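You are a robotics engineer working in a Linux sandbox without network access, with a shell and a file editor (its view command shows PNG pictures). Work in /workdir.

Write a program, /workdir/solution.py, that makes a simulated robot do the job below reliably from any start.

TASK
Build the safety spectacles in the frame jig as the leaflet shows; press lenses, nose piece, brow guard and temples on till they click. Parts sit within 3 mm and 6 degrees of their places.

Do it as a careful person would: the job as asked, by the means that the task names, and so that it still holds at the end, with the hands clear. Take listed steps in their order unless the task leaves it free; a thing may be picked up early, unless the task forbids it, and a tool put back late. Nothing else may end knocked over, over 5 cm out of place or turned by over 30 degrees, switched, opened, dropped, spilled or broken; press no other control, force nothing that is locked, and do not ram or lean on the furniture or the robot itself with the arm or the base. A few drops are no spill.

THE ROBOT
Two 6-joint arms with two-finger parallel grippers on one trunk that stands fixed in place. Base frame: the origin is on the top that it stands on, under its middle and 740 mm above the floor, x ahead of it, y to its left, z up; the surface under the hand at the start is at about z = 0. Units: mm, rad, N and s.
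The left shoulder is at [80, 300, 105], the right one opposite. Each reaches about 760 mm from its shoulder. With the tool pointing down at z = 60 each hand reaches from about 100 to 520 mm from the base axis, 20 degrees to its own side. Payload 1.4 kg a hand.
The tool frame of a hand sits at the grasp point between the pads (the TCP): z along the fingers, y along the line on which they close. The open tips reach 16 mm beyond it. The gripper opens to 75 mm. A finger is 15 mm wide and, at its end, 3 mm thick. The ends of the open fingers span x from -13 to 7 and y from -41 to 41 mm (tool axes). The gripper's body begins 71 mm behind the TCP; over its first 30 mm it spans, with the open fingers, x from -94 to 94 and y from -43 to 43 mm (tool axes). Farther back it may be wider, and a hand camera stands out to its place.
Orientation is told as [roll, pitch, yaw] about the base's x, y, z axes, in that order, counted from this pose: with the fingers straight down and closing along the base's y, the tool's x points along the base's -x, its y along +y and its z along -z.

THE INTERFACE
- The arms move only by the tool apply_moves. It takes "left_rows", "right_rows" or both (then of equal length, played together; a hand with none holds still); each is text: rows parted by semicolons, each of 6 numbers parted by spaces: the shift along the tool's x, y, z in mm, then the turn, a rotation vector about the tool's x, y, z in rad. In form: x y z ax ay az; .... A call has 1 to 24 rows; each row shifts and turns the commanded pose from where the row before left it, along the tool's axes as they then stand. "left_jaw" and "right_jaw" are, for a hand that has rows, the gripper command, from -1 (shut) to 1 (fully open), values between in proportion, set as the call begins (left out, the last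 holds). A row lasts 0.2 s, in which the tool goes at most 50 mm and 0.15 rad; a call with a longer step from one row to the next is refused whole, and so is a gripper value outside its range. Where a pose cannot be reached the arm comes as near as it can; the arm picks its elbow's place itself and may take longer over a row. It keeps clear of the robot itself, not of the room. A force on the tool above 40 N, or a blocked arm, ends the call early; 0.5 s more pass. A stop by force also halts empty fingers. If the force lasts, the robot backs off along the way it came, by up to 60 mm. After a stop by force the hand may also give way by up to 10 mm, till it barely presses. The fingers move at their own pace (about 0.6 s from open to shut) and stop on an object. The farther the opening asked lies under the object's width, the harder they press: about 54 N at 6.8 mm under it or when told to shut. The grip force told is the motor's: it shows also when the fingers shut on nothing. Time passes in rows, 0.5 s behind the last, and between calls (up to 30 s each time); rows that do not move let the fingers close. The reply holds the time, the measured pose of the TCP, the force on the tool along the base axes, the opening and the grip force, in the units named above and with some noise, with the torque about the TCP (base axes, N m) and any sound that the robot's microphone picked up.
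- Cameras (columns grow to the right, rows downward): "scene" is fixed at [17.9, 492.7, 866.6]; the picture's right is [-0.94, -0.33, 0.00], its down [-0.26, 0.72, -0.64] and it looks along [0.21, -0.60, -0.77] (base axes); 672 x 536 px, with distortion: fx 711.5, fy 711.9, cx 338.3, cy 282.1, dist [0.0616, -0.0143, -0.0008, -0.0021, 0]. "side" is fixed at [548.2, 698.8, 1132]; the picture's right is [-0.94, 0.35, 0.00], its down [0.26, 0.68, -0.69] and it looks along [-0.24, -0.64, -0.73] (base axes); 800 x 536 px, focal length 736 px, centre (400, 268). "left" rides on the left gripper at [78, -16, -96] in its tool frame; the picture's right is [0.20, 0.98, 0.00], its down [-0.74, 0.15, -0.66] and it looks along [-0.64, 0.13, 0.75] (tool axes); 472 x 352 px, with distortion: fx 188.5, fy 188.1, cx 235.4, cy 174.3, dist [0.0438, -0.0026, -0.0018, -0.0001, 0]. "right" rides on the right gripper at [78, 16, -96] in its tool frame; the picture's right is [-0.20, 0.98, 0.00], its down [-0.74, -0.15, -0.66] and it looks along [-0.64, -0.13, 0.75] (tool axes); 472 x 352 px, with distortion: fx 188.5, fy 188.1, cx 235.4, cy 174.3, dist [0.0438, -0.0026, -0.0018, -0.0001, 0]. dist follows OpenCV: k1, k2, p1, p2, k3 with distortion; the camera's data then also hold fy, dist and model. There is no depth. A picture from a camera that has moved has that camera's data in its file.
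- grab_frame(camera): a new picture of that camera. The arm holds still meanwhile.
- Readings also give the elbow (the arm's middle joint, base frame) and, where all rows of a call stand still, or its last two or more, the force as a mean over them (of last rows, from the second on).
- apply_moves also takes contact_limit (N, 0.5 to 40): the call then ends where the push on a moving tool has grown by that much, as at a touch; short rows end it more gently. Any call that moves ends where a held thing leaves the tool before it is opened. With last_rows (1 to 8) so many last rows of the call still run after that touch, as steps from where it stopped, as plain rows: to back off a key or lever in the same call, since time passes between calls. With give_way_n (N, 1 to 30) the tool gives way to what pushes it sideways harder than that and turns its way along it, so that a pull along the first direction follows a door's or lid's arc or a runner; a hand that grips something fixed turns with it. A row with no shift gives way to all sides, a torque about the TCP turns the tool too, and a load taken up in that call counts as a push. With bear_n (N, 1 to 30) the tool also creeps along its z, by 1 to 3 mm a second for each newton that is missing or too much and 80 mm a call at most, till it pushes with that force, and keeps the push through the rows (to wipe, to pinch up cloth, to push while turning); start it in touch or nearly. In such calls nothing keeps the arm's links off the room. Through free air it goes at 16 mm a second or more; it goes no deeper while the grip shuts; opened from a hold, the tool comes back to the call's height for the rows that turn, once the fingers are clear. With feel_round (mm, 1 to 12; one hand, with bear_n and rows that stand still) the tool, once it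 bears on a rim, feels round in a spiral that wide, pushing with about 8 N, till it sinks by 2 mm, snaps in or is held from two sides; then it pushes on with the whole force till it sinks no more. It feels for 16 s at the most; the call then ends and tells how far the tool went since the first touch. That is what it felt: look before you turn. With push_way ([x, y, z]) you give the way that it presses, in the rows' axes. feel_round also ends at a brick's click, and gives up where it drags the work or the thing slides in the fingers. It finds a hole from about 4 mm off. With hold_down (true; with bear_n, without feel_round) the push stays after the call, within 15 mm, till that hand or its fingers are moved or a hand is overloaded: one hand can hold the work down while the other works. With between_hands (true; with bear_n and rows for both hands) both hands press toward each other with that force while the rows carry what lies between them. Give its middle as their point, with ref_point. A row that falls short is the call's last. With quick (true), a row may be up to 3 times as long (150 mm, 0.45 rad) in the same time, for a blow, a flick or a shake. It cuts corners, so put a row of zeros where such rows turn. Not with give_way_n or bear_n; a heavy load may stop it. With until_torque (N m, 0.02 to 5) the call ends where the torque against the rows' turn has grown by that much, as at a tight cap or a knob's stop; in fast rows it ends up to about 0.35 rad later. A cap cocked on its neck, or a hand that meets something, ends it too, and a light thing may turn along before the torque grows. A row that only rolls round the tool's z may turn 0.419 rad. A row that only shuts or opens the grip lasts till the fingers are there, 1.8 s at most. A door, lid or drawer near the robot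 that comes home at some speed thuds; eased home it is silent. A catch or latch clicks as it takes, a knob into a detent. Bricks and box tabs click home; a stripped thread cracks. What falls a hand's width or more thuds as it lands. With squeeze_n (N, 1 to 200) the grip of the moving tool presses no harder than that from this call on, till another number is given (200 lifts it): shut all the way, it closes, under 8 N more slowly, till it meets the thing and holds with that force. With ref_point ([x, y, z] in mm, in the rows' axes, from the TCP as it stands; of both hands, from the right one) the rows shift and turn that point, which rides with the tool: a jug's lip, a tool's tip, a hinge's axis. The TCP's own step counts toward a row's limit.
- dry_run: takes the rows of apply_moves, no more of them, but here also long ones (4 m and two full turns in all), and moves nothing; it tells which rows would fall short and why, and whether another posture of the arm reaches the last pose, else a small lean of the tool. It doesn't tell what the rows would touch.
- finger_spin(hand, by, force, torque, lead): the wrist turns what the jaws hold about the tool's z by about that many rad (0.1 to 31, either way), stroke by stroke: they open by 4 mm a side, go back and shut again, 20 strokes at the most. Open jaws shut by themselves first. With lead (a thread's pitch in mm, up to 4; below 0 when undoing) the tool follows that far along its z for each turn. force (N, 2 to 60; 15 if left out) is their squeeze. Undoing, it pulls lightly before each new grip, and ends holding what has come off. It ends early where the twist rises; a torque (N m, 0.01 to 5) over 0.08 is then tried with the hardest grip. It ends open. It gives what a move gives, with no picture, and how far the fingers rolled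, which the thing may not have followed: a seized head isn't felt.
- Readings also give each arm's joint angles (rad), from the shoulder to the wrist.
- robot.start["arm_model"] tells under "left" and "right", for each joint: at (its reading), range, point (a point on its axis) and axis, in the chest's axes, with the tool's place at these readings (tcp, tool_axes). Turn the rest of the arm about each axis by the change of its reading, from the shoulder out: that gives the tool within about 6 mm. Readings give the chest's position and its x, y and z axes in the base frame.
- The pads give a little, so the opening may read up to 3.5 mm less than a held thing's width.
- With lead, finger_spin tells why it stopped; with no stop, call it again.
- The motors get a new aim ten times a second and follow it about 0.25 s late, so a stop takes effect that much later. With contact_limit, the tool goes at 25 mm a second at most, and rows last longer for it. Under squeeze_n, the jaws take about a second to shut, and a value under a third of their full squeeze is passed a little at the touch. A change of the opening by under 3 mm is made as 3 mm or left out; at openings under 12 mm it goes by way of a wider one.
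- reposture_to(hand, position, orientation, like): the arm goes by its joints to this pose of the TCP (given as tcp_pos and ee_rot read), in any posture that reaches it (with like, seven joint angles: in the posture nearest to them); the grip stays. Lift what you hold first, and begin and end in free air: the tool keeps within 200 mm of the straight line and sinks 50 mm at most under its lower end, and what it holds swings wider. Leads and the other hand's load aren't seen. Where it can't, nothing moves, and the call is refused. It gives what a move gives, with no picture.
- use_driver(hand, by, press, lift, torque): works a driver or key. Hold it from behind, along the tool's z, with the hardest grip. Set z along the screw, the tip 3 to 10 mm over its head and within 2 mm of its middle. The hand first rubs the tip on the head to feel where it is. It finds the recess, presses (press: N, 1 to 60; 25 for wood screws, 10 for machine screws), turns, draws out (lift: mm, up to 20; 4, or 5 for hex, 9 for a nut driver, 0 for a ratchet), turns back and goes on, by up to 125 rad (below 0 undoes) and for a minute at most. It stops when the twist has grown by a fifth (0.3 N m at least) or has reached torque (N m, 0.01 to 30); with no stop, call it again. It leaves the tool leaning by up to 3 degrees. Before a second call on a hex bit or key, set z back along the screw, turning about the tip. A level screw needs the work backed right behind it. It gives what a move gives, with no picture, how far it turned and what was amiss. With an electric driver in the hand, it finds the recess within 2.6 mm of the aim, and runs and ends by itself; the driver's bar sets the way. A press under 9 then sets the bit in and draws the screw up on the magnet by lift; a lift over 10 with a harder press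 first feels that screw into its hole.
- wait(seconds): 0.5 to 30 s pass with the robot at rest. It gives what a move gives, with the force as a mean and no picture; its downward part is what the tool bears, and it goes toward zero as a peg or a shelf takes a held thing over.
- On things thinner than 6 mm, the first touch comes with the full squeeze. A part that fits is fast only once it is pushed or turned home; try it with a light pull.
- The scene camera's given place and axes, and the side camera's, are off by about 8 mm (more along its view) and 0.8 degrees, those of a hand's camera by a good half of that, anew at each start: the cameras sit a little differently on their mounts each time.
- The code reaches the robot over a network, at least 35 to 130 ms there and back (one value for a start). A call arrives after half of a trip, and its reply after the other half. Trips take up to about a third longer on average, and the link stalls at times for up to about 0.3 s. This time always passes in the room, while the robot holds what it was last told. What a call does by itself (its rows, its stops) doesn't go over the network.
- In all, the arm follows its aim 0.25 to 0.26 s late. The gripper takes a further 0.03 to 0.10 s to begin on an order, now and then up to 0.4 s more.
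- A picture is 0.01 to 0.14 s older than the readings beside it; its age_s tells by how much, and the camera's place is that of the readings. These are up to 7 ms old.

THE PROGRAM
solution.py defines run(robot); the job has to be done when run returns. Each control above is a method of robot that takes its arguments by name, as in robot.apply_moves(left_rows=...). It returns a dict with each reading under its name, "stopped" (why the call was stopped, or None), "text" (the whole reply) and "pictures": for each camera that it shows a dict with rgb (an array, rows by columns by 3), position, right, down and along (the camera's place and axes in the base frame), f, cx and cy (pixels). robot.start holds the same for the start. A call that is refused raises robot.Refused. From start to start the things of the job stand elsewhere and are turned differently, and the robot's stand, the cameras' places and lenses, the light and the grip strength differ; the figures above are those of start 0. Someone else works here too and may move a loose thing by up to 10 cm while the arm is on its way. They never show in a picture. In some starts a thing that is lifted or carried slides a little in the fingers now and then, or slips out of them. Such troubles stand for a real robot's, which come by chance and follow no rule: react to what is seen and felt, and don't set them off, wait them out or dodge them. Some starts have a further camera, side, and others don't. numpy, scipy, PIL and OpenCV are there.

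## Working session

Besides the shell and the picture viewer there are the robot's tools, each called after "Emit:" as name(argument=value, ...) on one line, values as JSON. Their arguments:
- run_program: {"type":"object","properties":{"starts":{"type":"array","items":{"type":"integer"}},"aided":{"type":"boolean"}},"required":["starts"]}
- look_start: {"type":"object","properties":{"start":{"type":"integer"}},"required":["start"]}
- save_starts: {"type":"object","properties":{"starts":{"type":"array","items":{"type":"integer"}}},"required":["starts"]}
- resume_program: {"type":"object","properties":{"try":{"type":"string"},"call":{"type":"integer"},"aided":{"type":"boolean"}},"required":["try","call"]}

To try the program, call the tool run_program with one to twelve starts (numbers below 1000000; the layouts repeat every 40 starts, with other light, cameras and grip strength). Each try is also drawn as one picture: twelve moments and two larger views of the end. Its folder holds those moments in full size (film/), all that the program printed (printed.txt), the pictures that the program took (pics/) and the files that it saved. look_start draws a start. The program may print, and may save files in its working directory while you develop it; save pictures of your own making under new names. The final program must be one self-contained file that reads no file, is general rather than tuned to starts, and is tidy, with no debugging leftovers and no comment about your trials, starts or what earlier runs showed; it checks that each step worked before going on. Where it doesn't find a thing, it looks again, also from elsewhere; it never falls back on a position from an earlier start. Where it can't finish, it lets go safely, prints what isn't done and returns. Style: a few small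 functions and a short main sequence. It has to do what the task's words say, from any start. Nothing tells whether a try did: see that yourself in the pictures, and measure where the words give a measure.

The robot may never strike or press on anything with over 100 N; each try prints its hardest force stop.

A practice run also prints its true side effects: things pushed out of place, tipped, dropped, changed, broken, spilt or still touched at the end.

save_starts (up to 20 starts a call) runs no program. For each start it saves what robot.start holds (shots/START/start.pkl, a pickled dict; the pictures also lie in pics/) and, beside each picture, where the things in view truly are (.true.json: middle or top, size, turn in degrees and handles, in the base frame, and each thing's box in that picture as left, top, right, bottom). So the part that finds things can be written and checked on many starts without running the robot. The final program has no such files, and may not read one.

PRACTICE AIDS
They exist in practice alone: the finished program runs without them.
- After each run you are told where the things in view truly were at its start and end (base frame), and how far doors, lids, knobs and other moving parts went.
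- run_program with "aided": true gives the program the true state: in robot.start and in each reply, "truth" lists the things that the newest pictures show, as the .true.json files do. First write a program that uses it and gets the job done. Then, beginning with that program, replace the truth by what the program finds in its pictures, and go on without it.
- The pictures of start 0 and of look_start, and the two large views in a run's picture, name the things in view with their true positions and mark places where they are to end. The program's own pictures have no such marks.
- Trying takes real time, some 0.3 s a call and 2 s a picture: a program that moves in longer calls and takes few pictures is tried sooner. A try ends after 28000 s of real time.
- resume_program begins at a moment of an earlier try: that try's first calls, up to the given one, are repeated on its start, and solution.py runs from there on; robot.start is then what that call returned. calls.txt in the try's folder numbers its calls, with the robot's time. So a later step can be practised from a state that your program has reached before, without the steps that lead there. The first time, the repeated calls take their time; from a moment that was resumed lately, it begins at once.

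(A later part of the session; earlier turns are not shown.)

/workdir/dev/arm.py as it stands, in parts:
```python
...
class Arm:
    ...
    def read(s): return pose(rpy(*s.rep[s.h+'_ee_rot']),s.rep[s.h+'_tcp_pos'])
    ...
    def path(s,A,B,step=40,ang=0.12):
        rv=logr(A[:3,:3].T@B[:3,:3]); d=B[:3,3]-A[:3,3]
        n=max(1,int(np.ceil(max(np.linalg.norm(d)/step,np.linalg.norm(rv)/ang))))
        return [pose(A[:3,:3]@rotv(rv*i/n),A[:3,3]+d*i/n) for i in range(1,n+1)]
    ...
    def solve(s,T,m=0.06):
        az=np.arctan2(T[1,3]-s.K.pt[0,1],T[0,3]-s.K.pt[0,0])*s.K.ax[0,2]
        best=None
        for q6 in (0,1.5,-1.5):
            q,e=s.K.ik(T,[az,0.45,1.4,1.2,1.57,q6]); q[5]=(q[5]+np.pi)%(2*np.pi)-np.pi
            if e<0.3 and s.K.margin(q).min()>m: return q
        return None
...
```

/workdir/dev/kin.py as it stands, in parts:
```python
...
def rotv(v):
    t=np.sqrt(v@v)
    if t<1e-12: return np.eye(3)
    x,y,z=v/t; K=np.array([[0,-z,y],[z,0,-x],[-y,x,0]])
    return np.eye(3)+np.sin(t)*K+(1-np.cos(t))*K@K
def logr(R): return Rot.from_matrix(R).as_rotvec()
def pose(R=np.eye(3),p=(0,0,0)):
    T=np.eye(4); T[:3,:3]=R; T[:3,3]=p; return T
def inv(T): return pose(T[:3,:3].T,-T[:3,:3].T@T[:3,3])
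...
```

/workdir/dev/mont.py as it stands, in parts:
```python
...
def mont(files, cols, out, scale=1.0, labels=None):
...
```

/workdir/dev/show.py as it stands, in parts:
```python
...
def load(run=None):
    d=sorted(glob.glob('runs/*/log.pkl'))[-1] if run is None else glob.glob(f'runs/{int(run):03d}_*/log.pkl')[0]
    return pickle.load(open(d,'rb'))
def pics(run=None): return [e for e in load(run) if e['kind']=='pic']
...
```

View /workdir/v/s1.png

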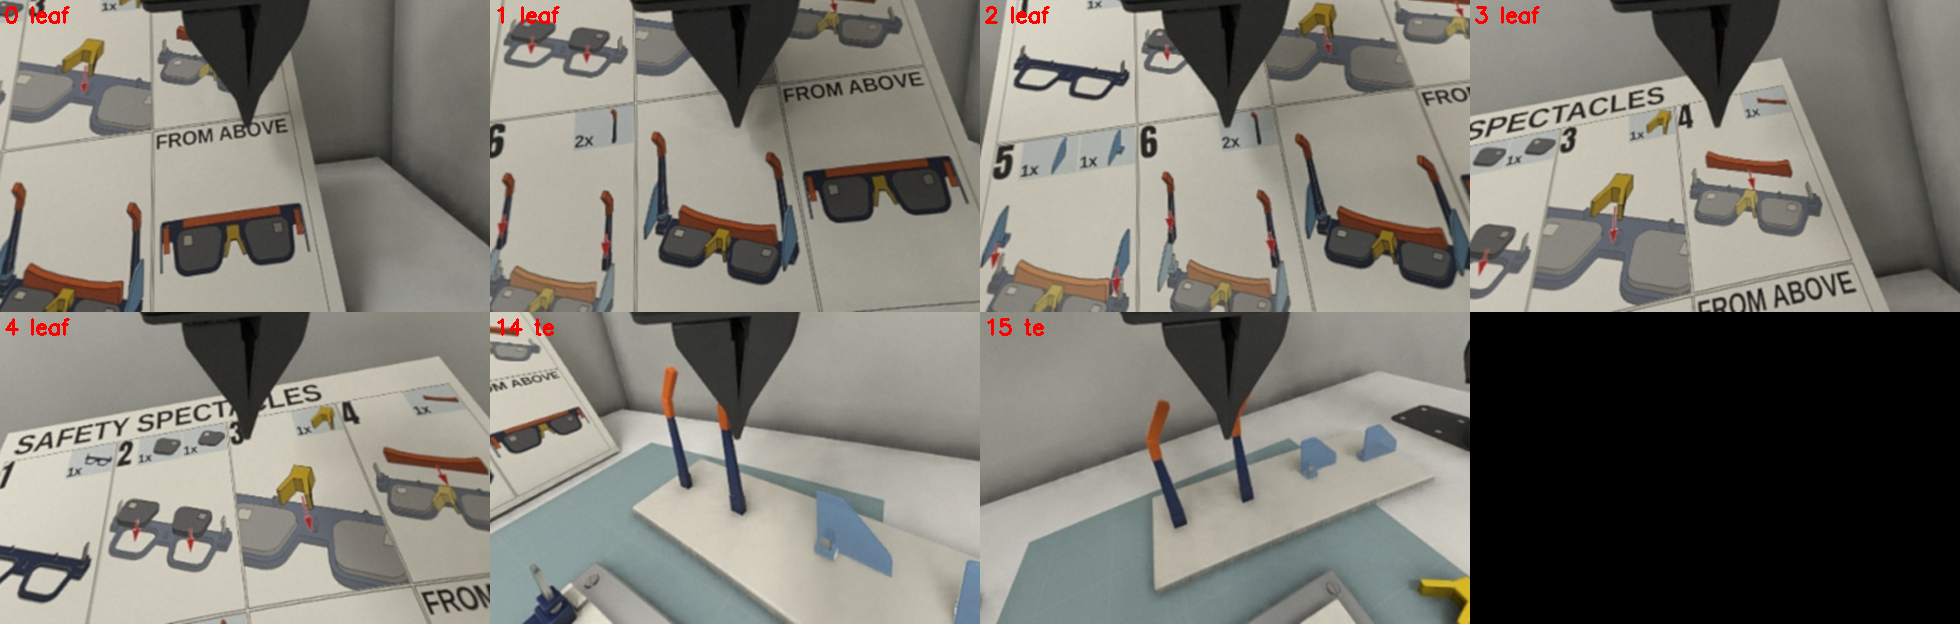

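View /workdir/v/s.png

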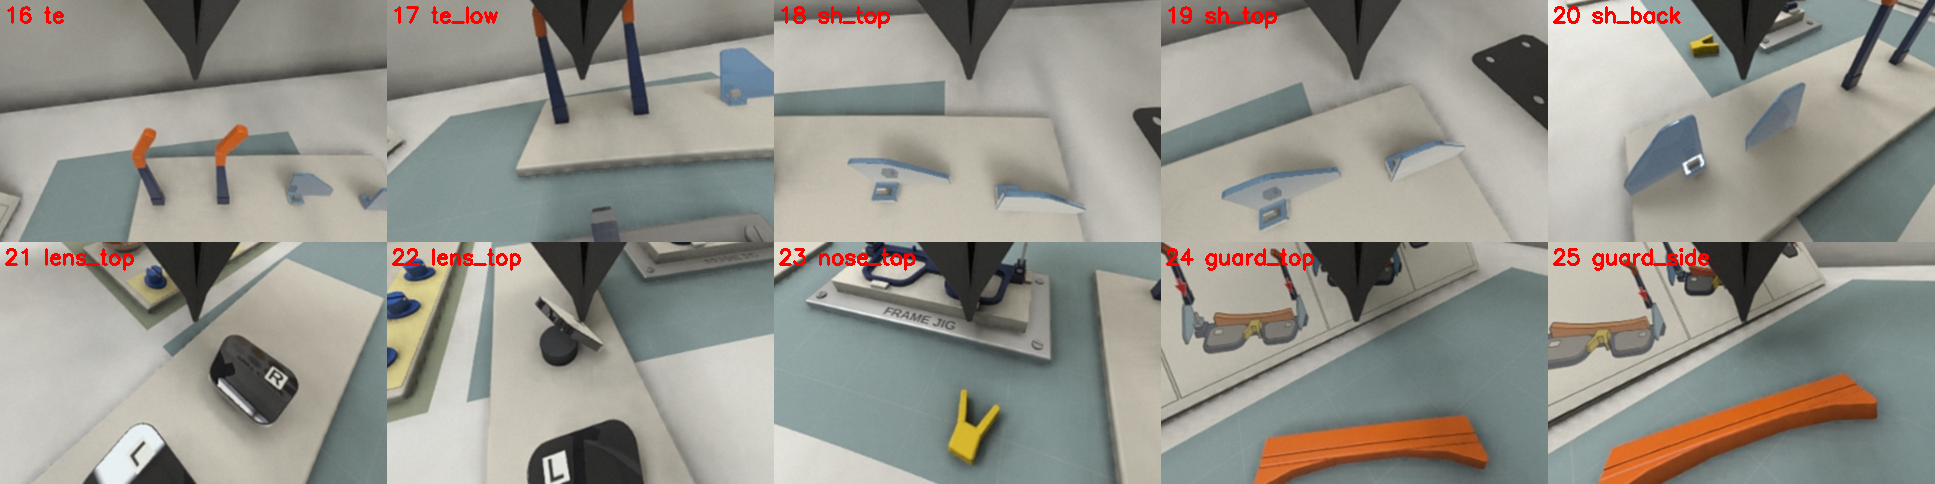

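```bash
cd /workdir; cat > dev/geo.py <<'E'
import sys; sys.path.insert(0,'dev')
from kin import *; from show import *
np.set_printoptions(precision=2,suppress=True,linewidth=170)
def campose(p):
    R=np.c_[p['right'],p['down'],p['along']]; return pose(Rot.from_matrix(R).as_matrix(),p['position'])
def proj(p,Xc):
    k1,k2,p1,p2,k3=p.get('dist',np.zeros(5))
    x=Xc[...,0]/Xc[...,2]; y=Xc[...,1]/Xc[...,2]; r=x*x+y*y; g=1+r*(k1+r*(k2+r*k3))
    return np.stack([p['f']*(x*g+2*p1*x*y+p2*(r+2*x*x))+p['cx'],p.get('fy',p['f'])*(y*g+p1*(r+2*y*y)+2*p2*x*y)+p['cy']],-1)
def ap(T,X): return X@T[:3,:3].T+T[:3,3]
def rect(p,Tc,Tp,xr,yr,s,grid=10,gamma=0.7):
    """view of plane z=0 of Tp; image right = +x, up = +y"""
    xs=np.arange(xr[0],xr[1],1/s); ys=np.arange(yr[1],yr[0],-1/s)
    X=np.stack(list(np.meshgrid(xs,ys))+[np.zeros((len(ys),len(xs)))],-1)
    u=proj(p,ap(inv(Tc)@Tp,X)).astype(np.float32)
    im=cv2.remap(np.ascontiguousarray(p['rgb'][:,:,::-1]),u[...,0],u[...,1],cv2.INTER_CUBIC)
    im=(255*(im/255.)**gamma).astype(np.uint8)
    if grid:
        for x in range(int(np.ceil(xr[0]/grid))*grid,int(xr[1])+1,grid):
            for y in range(int(np.ceil(yr[0]/grid))*grid,int(yr[1])+1,grid):
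                cv2.drawMarker(im,(int(round((x-xr[0])*s)),int(round((yr[1]-y)*s))),(0,0,255) if x and y else (0,255,0),cv2.MARKER_CROSS,5)
    return im
def Rz(d): return rotv(np.radians([0,0,d]))
E
python3 - <<'E'
import sys; sys.path.insert(0,'/workdir/dev')
from geo import *
P=pics(9)
Tp=pose(Rz(-90),[351,-185,27])
mont([rect(P[i]['pic'],campose(P[i]['pic']),Tp,(-110,110),(-65,60),4) for i in (5,6,9,10)],2,'v/s.png',1,[5,6,9,10])
E
```

```text
(no output)
```

View /workdir/v/s.png

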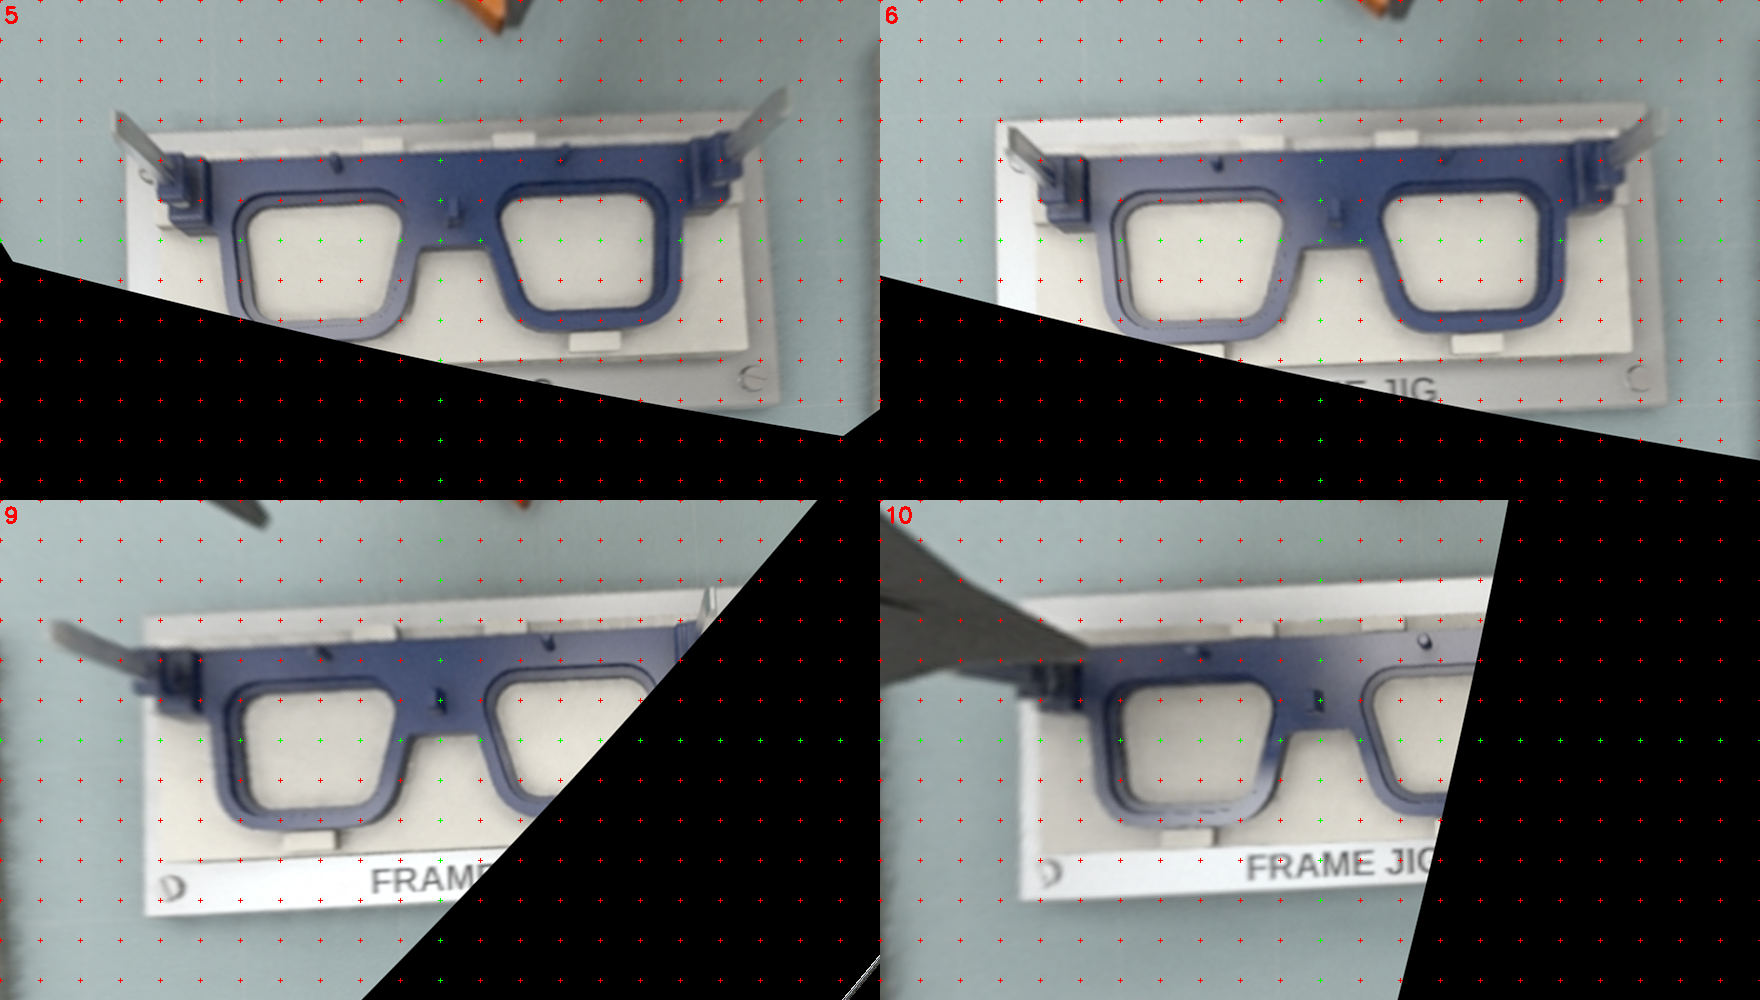

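```bash
cd /workdir; cat > dev/vis.py <<'E'
import cv2
def ap(T,X): return X@T[:3,:3].T+T[:3,3]
def rounded(corners,radii,n=4):
    """Outline of a polygon whose corners are rounded."""
    c=np.array(corners,float); out=[]
    for p,a,b,r in zip(c,np.roll(c,1,0),np.roll(c,-1,0),np.broadcast_to(radii,len(c))):
        if r==0: out.append(p); continue
        u,v=(a-p)/np.linalg.norm(a-p),(b-p)/np.linalg.norm(b-p)
        half=np.arccos(u@v)/2; mid=p+(u+v)/np.linalg.norm(u+v)*r/np.sin(half)
        for t in np.linspace(0,1,n+1):
            d=p+r/np.tan(half)*(u*(1-t)+v*t)-mid; out.append(mid+r*d/np.linalg.norm(d))
    return np.array(out)
def oblong(x0,x1,y0,y1): return np.array([[x0,y0],[x1,y0],[x1,y1],[x0,y1]],float)
def prism(outline,lo,hi,holes=(),order=(0,1,2)):
    """A solid as pairs of matching loops: its outline first, then its holes."""
    return [[np.c_[o,np.full(len(o),h)][:,order] for h in (lo,hi)] for o in (outline,*holes)]
def mirrored(solid,axis=0): return [[loop*np.where(np.arange(3)==axis,-1,1) for loop in pair] for pair in solid]
def edge_list(solids):
    A=np.vstack([np.vstack([a,b,a]) for s in solids for a,b in s])
    B=np.vstack([np.vstack([np.roll(a,-1,0),np.roll(b,-1,0),b]) for s in solids for a,b in s])
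    return A,B
class Model:
    def __init__(s,solids,tone=None,step=1.5):
        s.solids=solids; s.tone=tone
        A,B=edge_list(solids); L=np.linalg.norm(B-A,axis=1); n=np.maximum(1,np.round(L/step)).astype(int)
        s.e=np.repeat(np.arange(len(A)),n); s.t=np.concatenate([(np.arange(k)+.5)/k for k in n])
        s.pts=A[s.e]+(B-A)[s.e]*s.t[:,None]; s.dirs=((B-A)/np.maximum(L,1e-9)[:,None])[s.e]
SS=4
class View:
    def __init__(s,pic,T):
        s.pic=pic; s.T=T; s.rgb=pic['rgb'].astype(np.float32); s.h,s.w=s.rgb.shape[:2]
        s.f=np.array([pic['f'],pic.get('fy',pic['f'])]); s.c=np.array([pic['cx'],pic['cy']]); s.dist=np.array(pic.get('dist',np.zeros(5)),float)
    def pixel(s,Xc):
        k1,k2,p1,p2,k3=s.dist; z=np.maximum(Xc[...,2],1)
        x,y=Xc[...,0]/z,Xc[...,1]/z; r=np.minimum(x*x+y*y,6); g=1+r*(k1+r*(k2+r*k3))
        return np.stack([x*g+2*p1*x*y+p2*(r+2*x*x),y*g+p1*(r+2*y*y)+2*p2*x*y],-1)*s.f+s.c
    def project(s,X): return s.pixel(ap(inv(s.T),X))
    def flat(s,Xc): return np.clip((Xc[...,:2]/np.maximum(Xc[...,2:],1)*s.f+s.c)*SS,-3e4,3e4)
    def mask(s,things):
        m=np.zeros((s.h*SS,s.w*SS),np.uint8)
        for model,T in things:
            Tc=inv(s.T)@T
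            for solid in model.solids:
                loops=[[np.round(s.flat(ap(Tc,l))*8).astype(np.int32) for l in pair] for pair in solid]
                for k in (0,1): cv2.fillPoly(m,[pair[k] for pair in loops],1,shift=3)
                for a,b in loops:
                    for quad in np.stack([a,np.roll(a,-1,0),np.roll(b,-1,0),b],1): cv2.fillConvexPoly(m,quad,1,shift=3)
        return m
    def outline(s,model,T,hidden=None):
        Tc=inv(s.T)@T; X=ap(Tc,model.pts); X2=ap(Tc,model.pts+.1*model.dirs)
        m=s.mask([(model,T)])
        def at(img,p):
            p=np.round(p).astype(int); return img[np.clip(p[:,1],0,img.shape[0]-1),np.clip(p[:,0],0,img.shape[1]-1)]>0
        def normal(d): return d[:,::-1]*[1,-1]/np.maximum(np.linalg.norm(d,axis=1),1e-9)[:,None]
        p=s.flat(X); d=s.flat(X2)-p; n=normal(d); sign=np.where(at(m,p+1.7*n),-1,1)[:,None]; n=n*sign
        u=s.pixel(X); nu=normal(s.pixel(X2)-u)*sign
        ok=~at(m,p+1.7*n)&~at(m,p+2*SS*n)&at(m,p-1.7*n)&at(m,p-SS*n)&(X[:,2]>10)&(u>4).all(1)&(u<[s.w-5,s.h-5]).all(1)
        ok&=np.linalg.norm(d,axis=1)*X[:,2]/(.1*SS*s.f[0])>.3
        if hidden is not None:
            for k in (-2,0,2.5): ok&=~at(hidden,p+k*SS*n)
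        return np.flatnonzero(ok),u[ok],nu[ok]
    def sample(s,u):
        u=u.astype(np.float32); return cv2.remap(s.rgb,u[...,0],u[...,1],cv2.INTER_LINEAR,borderMode=cv2.BORDER_REPLICATE)
    def edges(s,tone,u,n,reach):
        """Along each normal, where the thing's colour ends: offset in pixels and how clear the edge is."""
        k=int(2*reach)+5; t=np.arange(-k,k+1)*.5; line=u[:,None]+t[:,None]*n[:,None]; side=(n[:,::-1]*[.7,-.7])[:,None]
        c=(s.sample(line)+s.sample(line+side)+s.sample(line-side))/3
        like=tone(c); grad=np.linalg.norm(c[:,2:]-c[:,:-2],axis=2)
        grad=np.pad(grad,((0,0),(1,1)),'edge'); grad[:,1:-1]=(grad[:,:-2]+2*grad[:,1:-1]+grad[:,2:])/4
        drop=np.clip(like[:,2:-8]-like[:,8:-2],0,1); g0,g1,g2=grad[:,4:-6],grad[:,5:-5],grad[:,6:-4]
        clear=drop*np.minimum(g1/15,1)*(g1>=g0)*(g1>=g2)
        j=np.argmax(clear*np.sqrt(g1)*np.exp(-.7*(t[5:-5]/reach)**2),1); i=np.arange(len(u))
        a,b,d=g0[i,j],g1[i,j],g2[i,j]
        return t[5:-5][j]+.5*np.clip(.5*(a-d)/np.minimum(a-2*b+d,-1e-6),-.5,.5),clear[i,j]
def ramp(x,lo,hi): return np.clip((x-lo)/(hi-lo),0,1)
def navy(c): return ramp(np.log((c[...,2]+8)/(c[...,0]+8)),-.05,.3)*.4+ramp(c[...,1],190,60)*.6
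def yellow(c): return ramp(np.log((c[...,1]+8)/(c[...,2]+8)),.15,.7)*ramp(np.log((c[...,0]+8)/(c[...,1]+8)),.5,.35)
def orange(c): return ramp(np.log((c[...,0]+8)/(c[...,1]+8)),.1,.5)
def dark(c): return ramp(c.mean(-1),170,50)
def sky(c): return ramp(np.log((c[...,2]+8)/(c[...,0]+8)),-.05,.25)
def twist(T,d): return pose(rotv(d[3:])@T[:3,:3],T[:3,3]+d[:3])
def gap(T,T0): return np.r_[T[:3,3]-T0[:3,3],logr(T[:3,:3]@T0[:3,:3].T)]
def fit(model,T0,prior,views,reaches=(8,5,3,2,2),hidden=None,start=None):
    """Pose that lays the model's outline on the edges in the views; prior is the information about T0."""
    T=T0 if start is None else start
    for reach in reaches:
        found=[]; total=0
        for v,hid in zip(views,hidden or [None]*len(views)):
            i,u,n=v.outline(model,T,hid); total+=len(i)
            if len(i):
                off,clear=v.edges(model.tone,u,n,reach); k=clear>.08
                found.append((v,model.pts[i[k]],(u+off[:,None]*n)[k],n[k],np.minimum(clear[k]*3,1)))
        if not total: return T,prior,0.
        w0=np.concatenate([f[4] for f in found])
        def miss(T): return np.concatenate([((v.project(ap(T,P))-u)*n).sum(1) for v,P,u,n,_ in found])
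        for scale in (reach/2,reach/3,reach/4):
            r=miss(T); J=np.stack([(miss(twist(T,d))-r)/d.max() for d in np.diag([1e-2]*3+[1e-4]*3)],1)
            w=w0/(1+(r/scale)**2)**2/max(scale,1)**2
            H=J.T@(J*w[:,None])+prior
            T=twist(T,-np.linalg.solve(H,J.T@(w*r)+prior@gap(T,T0)))
    return T,H,float((np.abs(miss(T))<.8).sum()/total)
def info(mm,deg): return np.diag(1/np.r_[np.broadcast_to(mm,3),np.radians(np.broadcast_to(deg,3))]**2)
E
cat > dev/ba.py <<'E'
from geo import *
exec(open('dev/vis.py').read())
from scipy.optimize import least_squares
def draw(v,things,s=3,pad=15,hidden=None,gamma=0.8,box=None):
    U=[]
    for m,T in things:
        i,u,n=v.outline(m,T,hidden); U.append(u)
    A=np.vstack(U) if sum(map(len,U)) else np.array([[100,100],[300,200.]])
    x0,y0=np.maximum(A.min(0)-pad,0).astype(int); x1,y1=(A.max(0)+pad).astype(int)
    if box: x0,y0,x1,y1=box
    im=cv2.resize(np.ascontiguousarray(v.pic['rgb'][y0:y1,x0:x1,::-1]),None,fx=s,fy=s,interpolation=cv2.INTER_CUBIC); im=(255*(im/255.)**gamma).astype(np.uint8)
    for k,u in enumerate(U):
        for p in (u-[x0,y0]+.5)*s-.5: cv2.circle(im,tuple(np.round(p*4).astype(int)),3,[(0,0,255),(0,255,0),(255,0,255),(0,255,255)][k%4],-1,cv2.LINE_AA,2)
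    return np.ascontiguousarray(im[::-1,::-1])
def adjust(make,par,free,tone,obs,prior,hidden=None,rounds=(3,2,2),psig=3.0,shared=False):
    """obs: list of [view,T]; refines shape params and each T"""
    par=dict(par); T0=[o[1].copy() for o in obs]; Lp=np.linalg.cholesky(prior).T; p0=np.array([par[k] for k in free],float)
    for reach in rounds:
        m=Model(make(par),tone); M=[]
        for k,(v,T) in enumerate(obs):
            i,u,n=v.outline(m,T,hidden[k] if hidden else None); off,cl=v.edges(tone,u,n,reach); g=cl>.1
            M.append((i[g],(u+off[:,None]*n)[g],n[g]))
        def pts(x):
            A,B=edge_list(make({**par,**dict(zip(free,x))})); return A[m.e]+(B-A)[m.e]*m.t[:,None]
        x=np.array([par[k] for k in free],float)
        for it in range(4):
            P=pts(x); dP=[(pts(x+1e-3*e)-P)/1e-3 for e in np.eye(len(x))]; N=len(x)+6*len(obs)
            H=np.zeros((N,N)); b=np.zeros(N); R=[]
            H[:len(x),:len(x)]+=np.eye(len(x))/psig**2; b[:len(x)]+=(x-p0)/psig**2
            for k,((v,T),(i,u,n)) in enumerate(zip(obs,M)):
                f=lambda T,P:((v.project(ap(T,P))-u)*n).sum(1)
                r=f(T,P[i]); J=np.stack([(f(T,P[i]+1e-3*d[i])-r)/1e-3 for d in dP]+[(f(twist(T,d),P[i])-r)/d.max() for d in np.diag([1e-2]*3+[1e-4]*3)],1)
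                w=1/(1+(r/(reach/4))**2)**2/.5**2; o=len(x)+6*k; idx=np.r_[0:len(x),o:o+6]
                H[np.ix_(idx,idx)]+=J.T@(J*w[:,None]); b[idx]+=J.T@(w*r); R.append(r)
                H[o:o+6,o:o+6]+=prior; b[o:o+6]+=prior@gap(T,T0[k])
            d=-np.linalg.solve(H,b); x+=d[:len(x)]
            for k,o in enumerate(obs): o[1]=twist(o[1],d[len(x)+6*k:len(x)+6*k+6])
        par.update(zip(free,map(float,x)))
    sd=np.sqrt(np.diag(np.linalg.inv(H)))[:len(x)]
    print('median res',np.round([np.median(np.abs(r)) for r in R],2)); print(', '.join('%s=%.2f(%.2f)'%(k,par[k],e) for k,e in zip(free,sd)))
    return par
E
cat > dev/fr.py <<'E'
from ba import *
FP=dict(top=25,bot=-25,W=74,ey=5.5,ex=63.5,ox=61.5,ix=18,bx=8.5,by=-1.5,ro=12,ri=13,z0=22,z1=27,z2=24,hz=33,hx=65,
 a0=14.5,a1=58,a2=56,a3=23,at=13,ab=-19,r0=8,r1=8,r2=8,r3=8)
def frame(p):
    g=lambda *k:[p[x] for x in k]
    half=rounded([(0,p['by']),g('bx','by'),g('ix','bot'),g('ox','bot'),g('ex','ey'),g('W','ey'),g('W','top'),(0,p['top'])],[0,0,p['ri'],p['ro'],0,0,0,0])[1:-1]
    out=np.vstack([half,half[::-1]*[-1,1]])
    c=np.array([g('a0','at'),g('a3','ab'),g('a2','ab'),g('a1','at')]); r=np.array(g('r0','r3','r2','r1'))
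    hole=rounded(c,r); seat=rounded((c-c.mean(0))*1.11+c.mean(0),r+2)
    blk=prism(oblong(p['hx'],p['W'],p['ey'],p['top']),p['z1'],p['hz'])
    return [prism(out,p['z0'],p['z2'],[hole,hole*[-1,1]]),prism(out,p['z2'],p['z1'],[seat,seat*[-1,1]]),blk,mirrored(blk)]
if __name__=='__main__':
    E=pics(9)[5:13]+pics(7)[:9]; Tf=pose(Rz(-90),[351,-185,0]); m=Model(frame(FP),navy); obs=[]
    for e in E:
        v=View(e['pic'],campose(e['pic'])); best=max((fit(m,Tf,info(8,3),[v],(12,8,6,4,3,2),start=twist(Tf,np.array([dx,dy,dz,0,0,0.03]))) for dx in (0,4) for dy in (-4,2) for dz in (-8,)),key=lambda a:a[2])
        print(e['tag'],gap(best[0],Tf)*[1,1,1,57,57,57],round(best[2],2)); obs.append([v,best[0]])
    obs=obs[:15]
    p=adjust(frame,FP,[k for k in FP if k not in('W','z0','top')],navy,obs,info(20,10),rounds=(4,3,2,2,2))
    pickle.dump((p,[(o[0].pic,o[0].T,o[1]) for o in obs]),open('dev/fr.pkl','wb'))
    m=Model(frame(p),navy)
    mont([draw(obs[i][0],[(m,obs[i][1])],2) for i in (1,3,6,9)],2,'v/s.png')
E
time python3 dev/fr.py
```

```text
F [  3.46  -3.07 -11.01  -0.13  -0.03   2.16] 0.63
F [  3.37  -3.47 -10.21   2.97  -4.02   2.77] 0.59
F [  6.65  -0.48 -11.13   0.3    0.73   2.96] 0.68
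F [  2.97  -7.41 -11.21   0.82   0.34   2.6 ] 0.66
F [  5.65   3.65 -10.22  -0.95  -1.6    2.4 ] 0.68
F [  3.02   3.4  -10.2   -2.01   1.49   1.98] 0.6
F [ -4.96  -4.52 -10.18   2.25  -0.79   2.12] 0.68
F [  6.34  -3.44 -12.2    0.07   0.99   3.06] 0.71
f0 [  5.84  -4.18 -10.26  -0.55   1.71   2.48] 0.78
f1 [ 4.02 -2.65 -5.67 -0.86  5.95  2.34] 0.62
f2 [ 9.85 -6.99 -8.7  -0.52  1.61  2.61] 0.54
ft0 [ 0.29 -2.84 -6.58  2.32  1.6   2.97] 0.78
ft1 [ 7.65 -6.89 -8.78  1.17 -2.16  2.41] 0.6
fs0 [ 5.24  6.98 -8.12 -0.66  0.44  2.52] 0.66
fs1 [ -1.79 -11.4   -7.1    0.95   2.78   2.02] 0.68
fs2 [  1.22 -12.11   3.14   1.21  -0.19   0.77] 0.47
fs3 [-4.97 -2.92 -2.72 -0.76 -0.06  1.59] 0.59
median res [0.1  0.13 0.09 0.09 0.08 0.2  0.15 0.1  0.12 0.08 0.1  0.11 0.09 0.15 0.17]
bot=-26.12(0.05), ey=5.76(0.05), ex=63.73(0.06), ox=60.95(0.10), ix=16.22(0.08), bx=9.24(0.06), by=-1.41(0.05), ro=13.23(0.10), ri=13.30(0.15), z1=26.83(0.04), z2=24.19(0.05), hz=32.14(0.11), hx=66.53(0.12), a0=11.73(0.06), a1=58.10(0.07), a2=55.26(0.08), a3=20.81(0.05), at=12.91(0.03), ab=-19.84(0.05), r0=7.03(0.07), r1=7.07(0.10), r2=7.12(0.13), r3=7.16(0.16)
real	0m5.037s
user	0m4.982s
sys	0m0.191s
```

View /workdir/v/s.png

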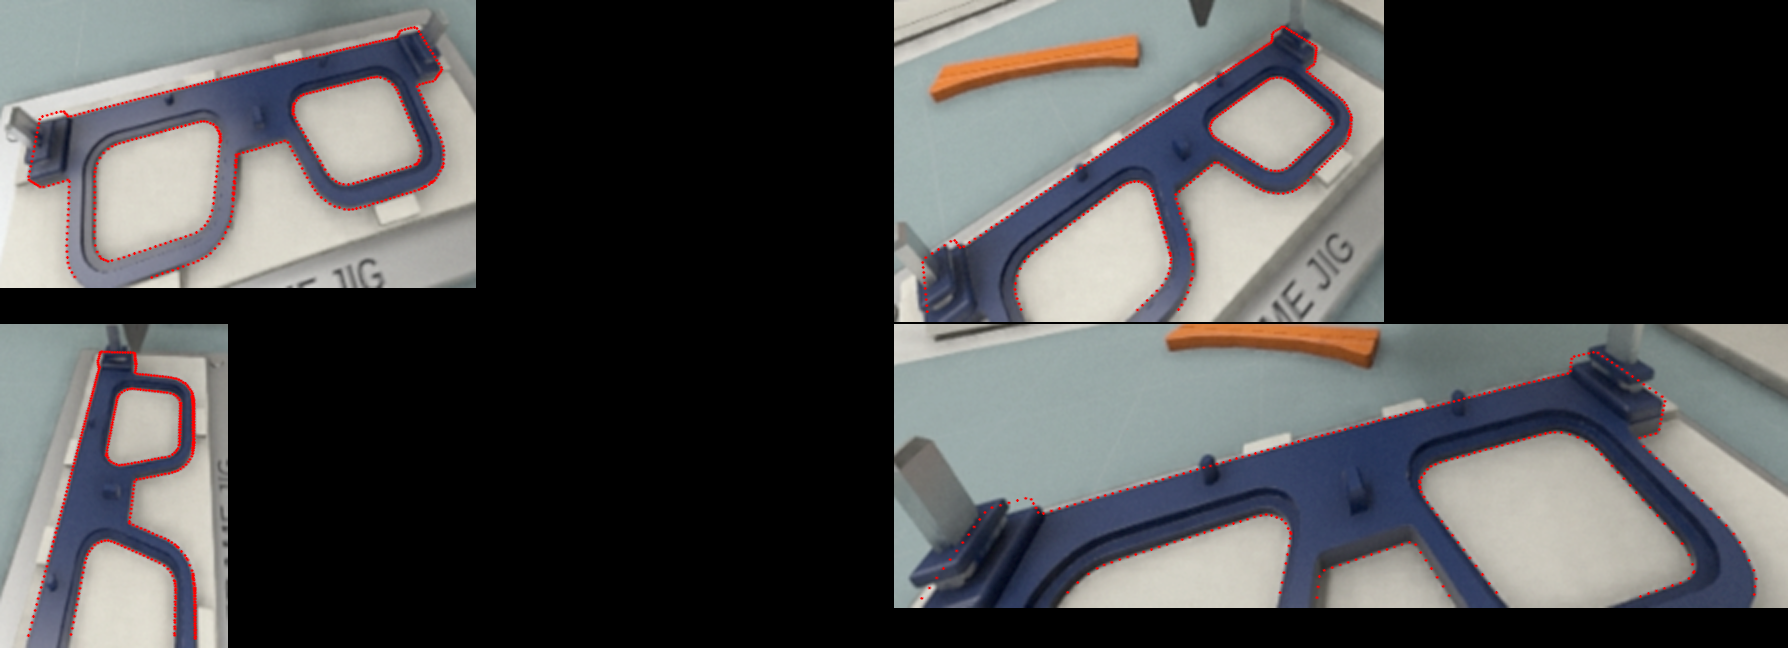

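```bash
cd /workdir; cat > /tmp/t.py <<'E'
import sys; sys.path.insert(0,'dev')
from fr import *
p,O=pickle.load(open('dev/fr.pkl','rb'))
Rxz=np.array([[1,0,0],[0,0,-1],[0,1,0.]]) # plane x,z
Ryz=np.array([[0,0,1],[1,0,0],[0,1,0.]]) # plane y,z
ims=[]
for i,R,o,xr,yr in [(8,Rxz,[0,8,0],(55,85),(18,56)),(10,Rxz,[0,8,0],(-85,-55),(18,56)),(9,Ryz,[68,0,0],(0,30),(18,56)),(9,Ryz,[-68,0,0],(0,30),(18,56)),(13,Ryz,[70,0,0],(0,30),(18,56)),(14,Ryz,[-70,0,0],(0,30),(18,56))]:
    pic,Tc,T=O[i]; ims.append(rect(pic,Tc,T@pose(R,o),xr,yr,10,5,0.55))
mont(ims,6,'v/s1.png')
ims=[]
for i,xr in [(9,(-40,40)),(11,(0,80)),(12,(-80,0))]:
    pic,Tc,T=O[i]; ims.append(rect(pic,Tc,T@pose(p=[0,0,26.8]),xr,(-8,32),7.5,5,0.55))
mont(ims,3,'v/s2.png')
mont(['v/s1.png','v/s2.png'],1,'v/s.png')
E
python3 /tmp/t.py
```

```text
(no output)
```

View /workdir/v/s.png

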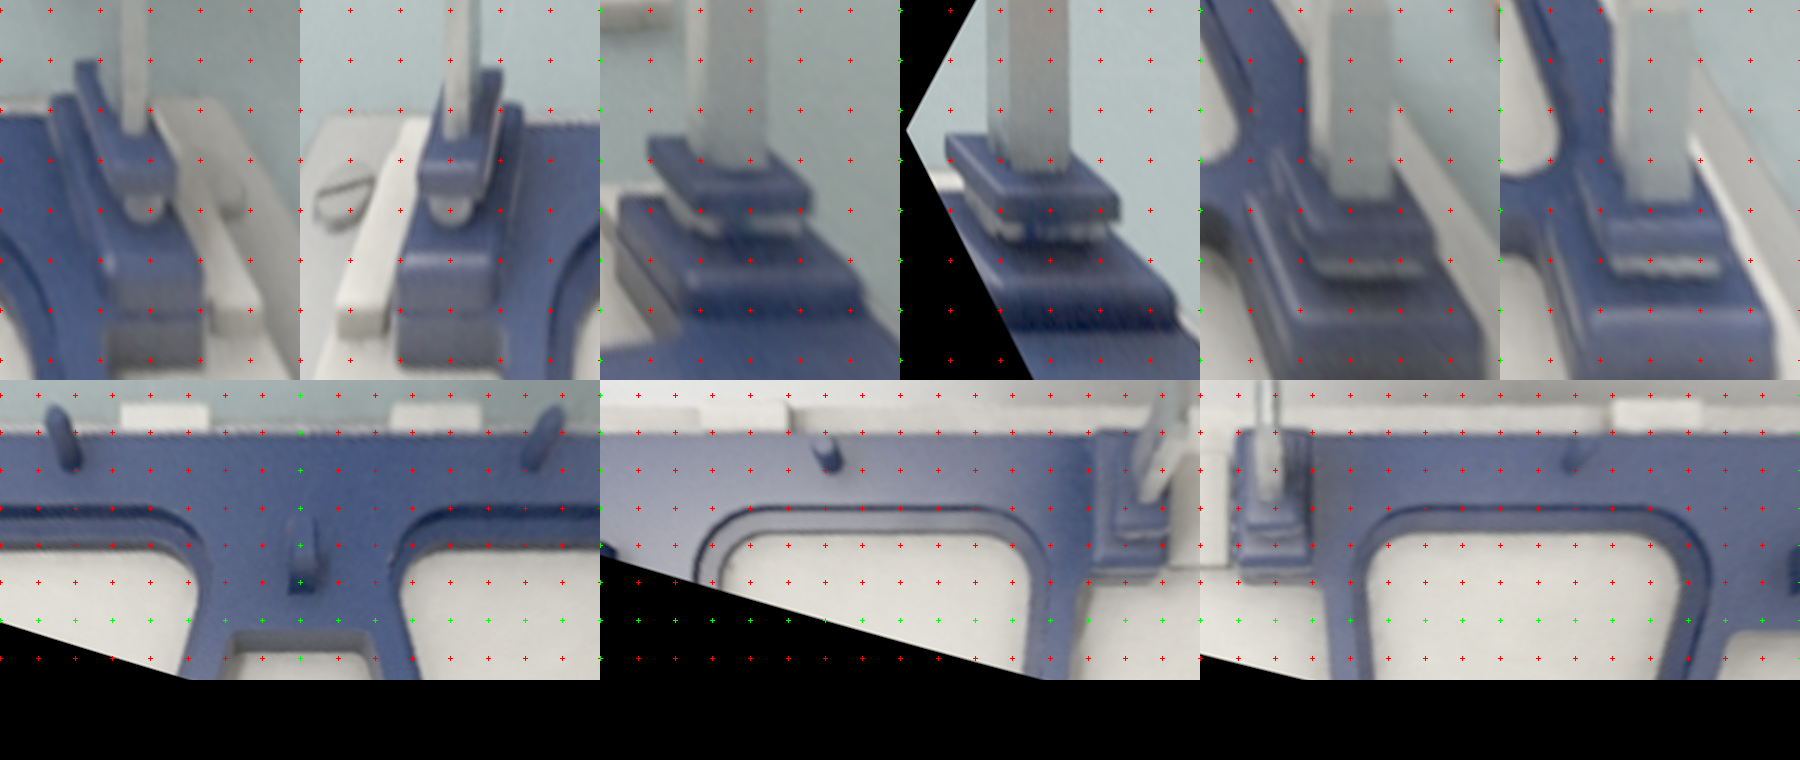

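```bash
cd /workdir; cat > dev/fr.py <<'E'
from ba import *
FP=dict(top=25,bot=-25.5,W=74,ey=6,ex=63,ox=60,ix=16,bx=9,by=-1.4,ro=13,ri=13,z0=22,z1=26.8,z2=24.2,hz=30.5,hx=64,
 a0=11.6,a1=57.4,a2=54.5,a3=20.5,at=12.9,ab=-19.5,r0=7,px=30,py=21,pr=1.5,pz=32.5,qx=69,qw=3,qy=15,qh=6,qz0=34,qz1=36.3)
def disc(x,y,r,n=8): a=np.arange(n)*2*np.pi/n; return np.c_[x+r*np.cos(a),y+r*np.sin(a)]
def frame(p):
    g=lambda *k:[p[x] for x in k]
    half=rounded([(0,p['by']),g('bx','by'),g('ix','bot'),g('ox','bot'),g('ex','ey'),g('W','ey'),g('W','top'),(0,p['top'])],[0,0,p['ri'],p['ro'],0,0,0,0])[1:-1]
    out=np.vstack([half,half[::-1]*[-1,1]])
    c=np.array([g('a0','at'),g('a3','ab'),g('a2','ab'),g('a1','at')]); r=p['r0']
    hole=rounded(c,r); seat=rounded((c-c.mean(0))*1.13+c.mean(0),r+2)
    S=[prism(oblong(p['hx'],p['W'],p['ey'],p['top']),p['z1'],p['hz']),prism(disc(*g('px','py','pr')),p['z1'],p['pz']),
       prism(oblong(p['qx']-p['qw'],p['qx']+p['qw'],p['qy']-p['qh'],p['qy']+p['qh']),p['qz0'],p['qz1'])]
    return [prism(out,p['z0'],p['z2'],[hole,hole*[-1,1]]),prism(out,p['z2'],p['z1'],[seat,seat*[-1,1]])]+S+[mirrored(s) for s in S]
if __name__=='__main__':
    _,O=pickle.load(open('dev/fr.pkl','rb')); obs=[[View(a,b),c] for a,b,c in O]
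    p=adjust(frame,FP,[k for k in FP if k not in('qx','z0','top')],navy,obs,info(20,10),rounds=(3,3,2,2,2))
    pickle.dump((p,[(o[0].pic,o[0].T,o[1]) for o in obs]),open('dev/fr2.pkl','wb'))
    m=Model(frame(p),navy); Tf=pose(Rz(-90),[351,-185,0])
    for v,T in obs: print(gap(T,Tf)*[1,1,1,57,57,57])
    mont([draw(obs[i][0],[(m,obs[i][1])],2) for i in (9,10)],2,'v/s1.png')
    ims=[]
    for i,xr,z in [(1,(-65,65),26.8),(4,(-65,0),26.8),(5,(-15,15),32.5)]:
        v,T=obs[i]; ims.append(rect(v.pic,v.T,T@pose(p=[0,0,z]),xr,(-28,28),8,5,0.55))
    cv2.imwrite('v/s2.png',np.hstack(ims)); mont(['v/s2.png','v/s1.png'],1,'v/s.png')
E
python3 dev/fr.py
```

```text
median res [0.11 0.13 0.11 0.1  0.08 0.19 0.16 0.1  0.11 0.08 0.1  0.1  0.09 0.13 0.16]
bot=-26.45(0.08), W=74.70(0.10), ey=5.70(0.05), ex=64.25(0.10), ox=61.48(0.12), ix=16.37(0.08), bx=9.35(0.06), by=-1.56(0.06), ro=13.31(0.11), ri=13.38(0.14), z1=26.99(0.04), z2=24.25(0.05), hz=31.16(0.09), hx=66.83(0.13), a0=11.80(0.05), a1=58.61(0.09), a2=55.74(0.09), a3=21.05(0.05), at=12.90(0.04), ab=-20.14(0.07), r0=7.12(0.05), px=30.85(0.06), py=20.91(0.10), pr=1.76(0.05), pz=32.39(0.13), qw=1.31(0.05), qy=14.65(0.11), qh=6.01(0.08), qz0=35.61(0.38), qz1=37.99(0.14)
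[  3.24  -3.13 -11.88   0.52   2.86   2.53]
[  1.83  -3.44 -11.74   1.03   3.13   2.27]
[  6.89  -0.44 -11.82   0.13   2.56   2.87]
[  3.38  -7.74 -12.43   0.39   2.68   2.27]
[  5.5    4.59 -12.6   -0.24   2.46   2.68]
[  3.23   5.74 -14.95  -0.03   2.76   2.18]
[ -5.04  -6.55 -14.02   1.18   2.57   2.09]
[  6.8   -3.44 -12.85  -0.2    2.52   2.9 ]
[ 5.4  -3.61 -9.84 -0.26  2.38  2.75]
[ 7.67 -5.76 -9.5  -0.36  2.66  2.73]
[10.34 -7.5  -9.32 -0.51  2.62  2.69]
[-0.67 -2.77 -6.49  1.36  4.93  2.66]
[  6.91  -7.77 -10.52   0.65   2.27   2.46]
[  6.     9.57 -10.09  -0.07   1.19   2.51]
[ -0.88 -14.78  -9.44   0.17   3.28   2.09]
```

View /workdir/v/s.png

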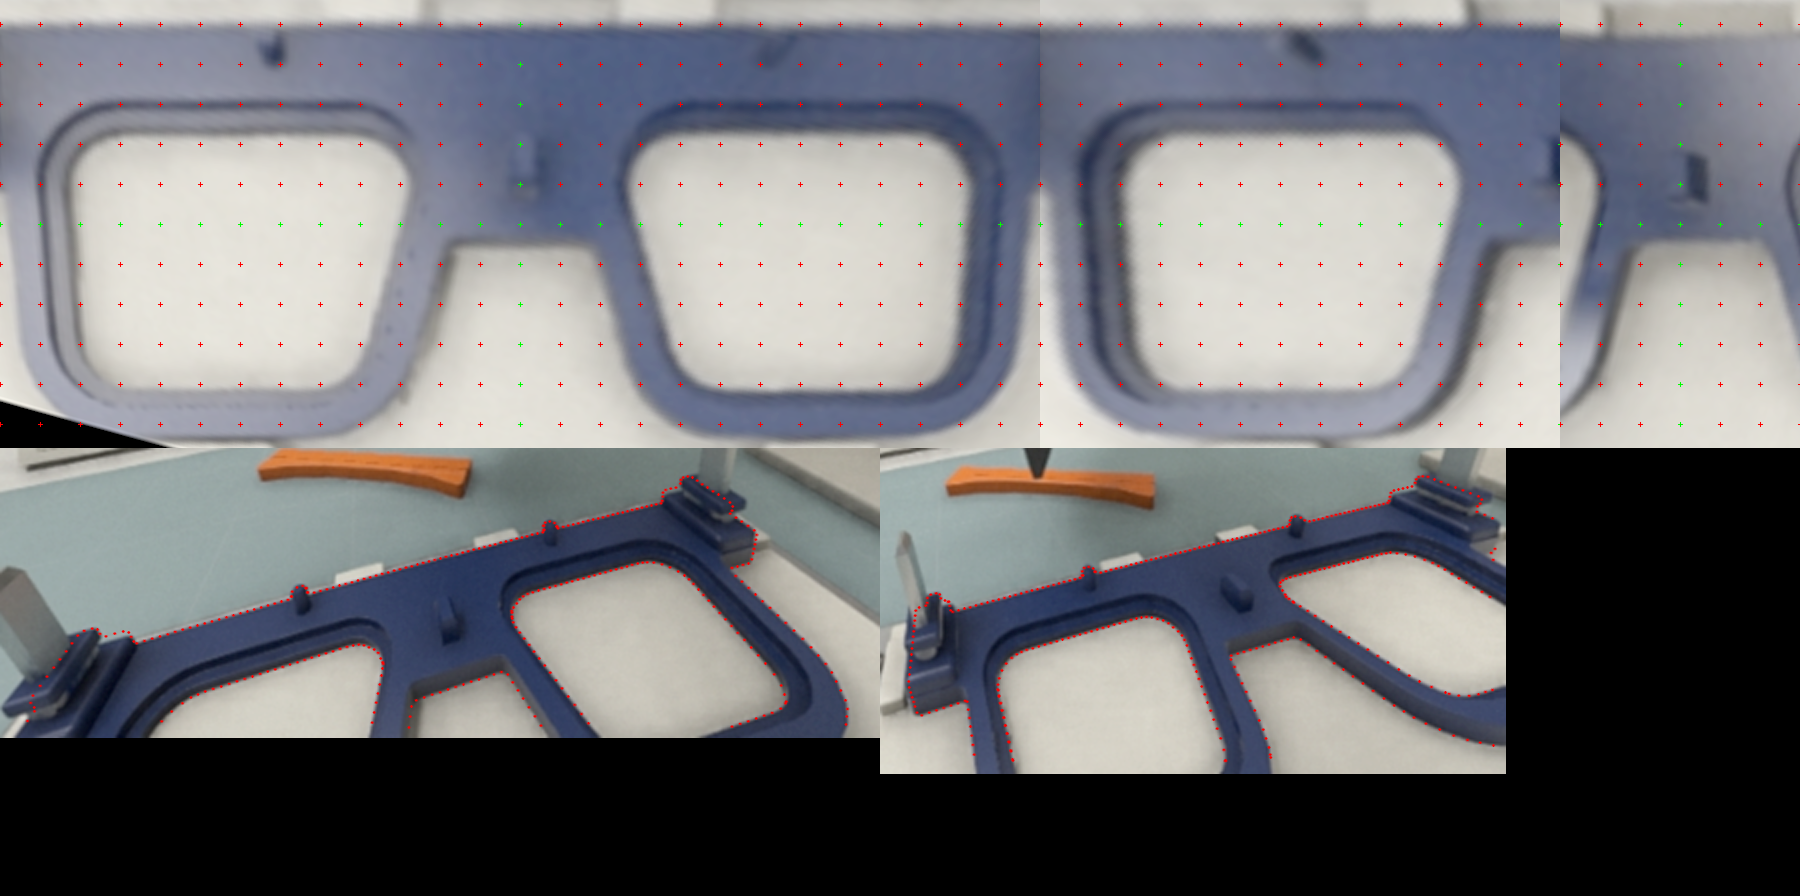

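```bash
cd /workdir; cat > /tmp/t.py <<'E'
import sys; sys.path.insert(0,'dev')
from fr import *
p,O=pickle.load(open('dev/fr2.pkl','rb')); obs=[[View(a,b),c] for a,b,c in O]
k=50/51.45
for n in p:
    if n in('top','bot','ey','by','at','ab','py','qy'): p[n]=(p[n]-25)*k+25
    elif n in('z0','z1','z2','hz','pz'): p[n]=(p[n]-22)*k+22
    else: p[n]*=k
p.update(qx=69,qw=3,qh=6,qy=15,qz0=34,qz1=36.3,hx=64,W=74,hz=30.5)
m=Model(frame(p),navy)
for o in obs: o[1]=fit(m,o[1],info(10,3),[o[0]],(4,3,2))[0]
p=adjust(frame,p,[k for k in FP if k not in('z0','top','bot','qw','qh')],navy,obs,info(20,10),rounds=(2,2,1.5,1.5),psig=1)
pickle.dump((p,[(o[0].pic,o[0].T,o[1]) for o in obs]),open('dev/fr3.pkl','wb'))
m=Model(frame(p),navy)
mont([draw(obs[9][0],[(m,obs[9][1])],4,box=(40,50,140,170)),draw(obs[9][0],[(m,obs[9][1])],4,box=(360,0,472,120)),draw(obs[13][0],[(m,obs[13][1])],4,box=(170,20,280,140)),draw(obs[14][0],[(m,obs[14][1])],4,box=(200,0,300,120))],4,'v/s1.png')
Ryz=np.array([[0,0,1],[1,0,0],[0,1,0.]]);Rxz=np.array([[1,0,0],[0,0,-1],[0,1,0.]])
ims=[rect(obs[i][0].pic,obs[i][0].T,obs[i][1]@pose(R,o),xr,yr,10,5,.55) for i,R,o,xr,yr in [(9,Ryz,[68,0,0],(5,25),(25,60)),(9,Ryz,[-68,0,0],(5,25),(25,60)),(8,Rxz,[0,12,0],(60,80),(25,60)),(10,Rxz,[0,12,0],(-80,-60),(25,60)),(8,Ryz,[1.5,0,0],(-5,20),(25,60)),(10,Ryz,[-1.5,0,0],(-5,20),(25,60)),(9,Rxz,[0,4,0],(-10,10),(25,60)),(13,Ryz,[1.5,0,0],(-5,20),(25,60))]]
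cv2.imwrite('v/s2.png',np.hstack(ims)); cv2.imwrite('v/s.png',np.vstack([cv2.imread('v/s1.png')[:,:1750],cv2.imread('v/s2.png')[:,:1750]]))
E
python3 /tmp/t.py
```

```text
median res [0.1  0.13 0.1  0.1  0.09 0.16 0.15 0.09 0.1  0.08 0.11 0.09 0.09 0.12 0.15]
W=73.94(0.08), ey=6.20(0.04), ex=62.41(0.08), ox=59.74(0.11), ix=15.91(0.09), bx=9.08(0.06), by=-0.82(0.03), ro=12.95(0.10), ri=13.01(0.15), z1=26.84(0.05), z2=24.21(0.05), hz=29.34(0.08), hx=64.49(0.11), a0=11.47(0.05), a1=56.94(0.07), a2=54.16(0.09), a3=20.44(0.05), at=13.22(0.03), ab=-18.88(0.02), r0=6.90(0.05), px=29.96(0.06), py=21.03(0.10), pr=1.71(0.05), pz=32.04(0.13), qx=68.97(0.10), qy=14.92(0.09), qz0=35.22(0.13), qz1=37.49(0.10)
```

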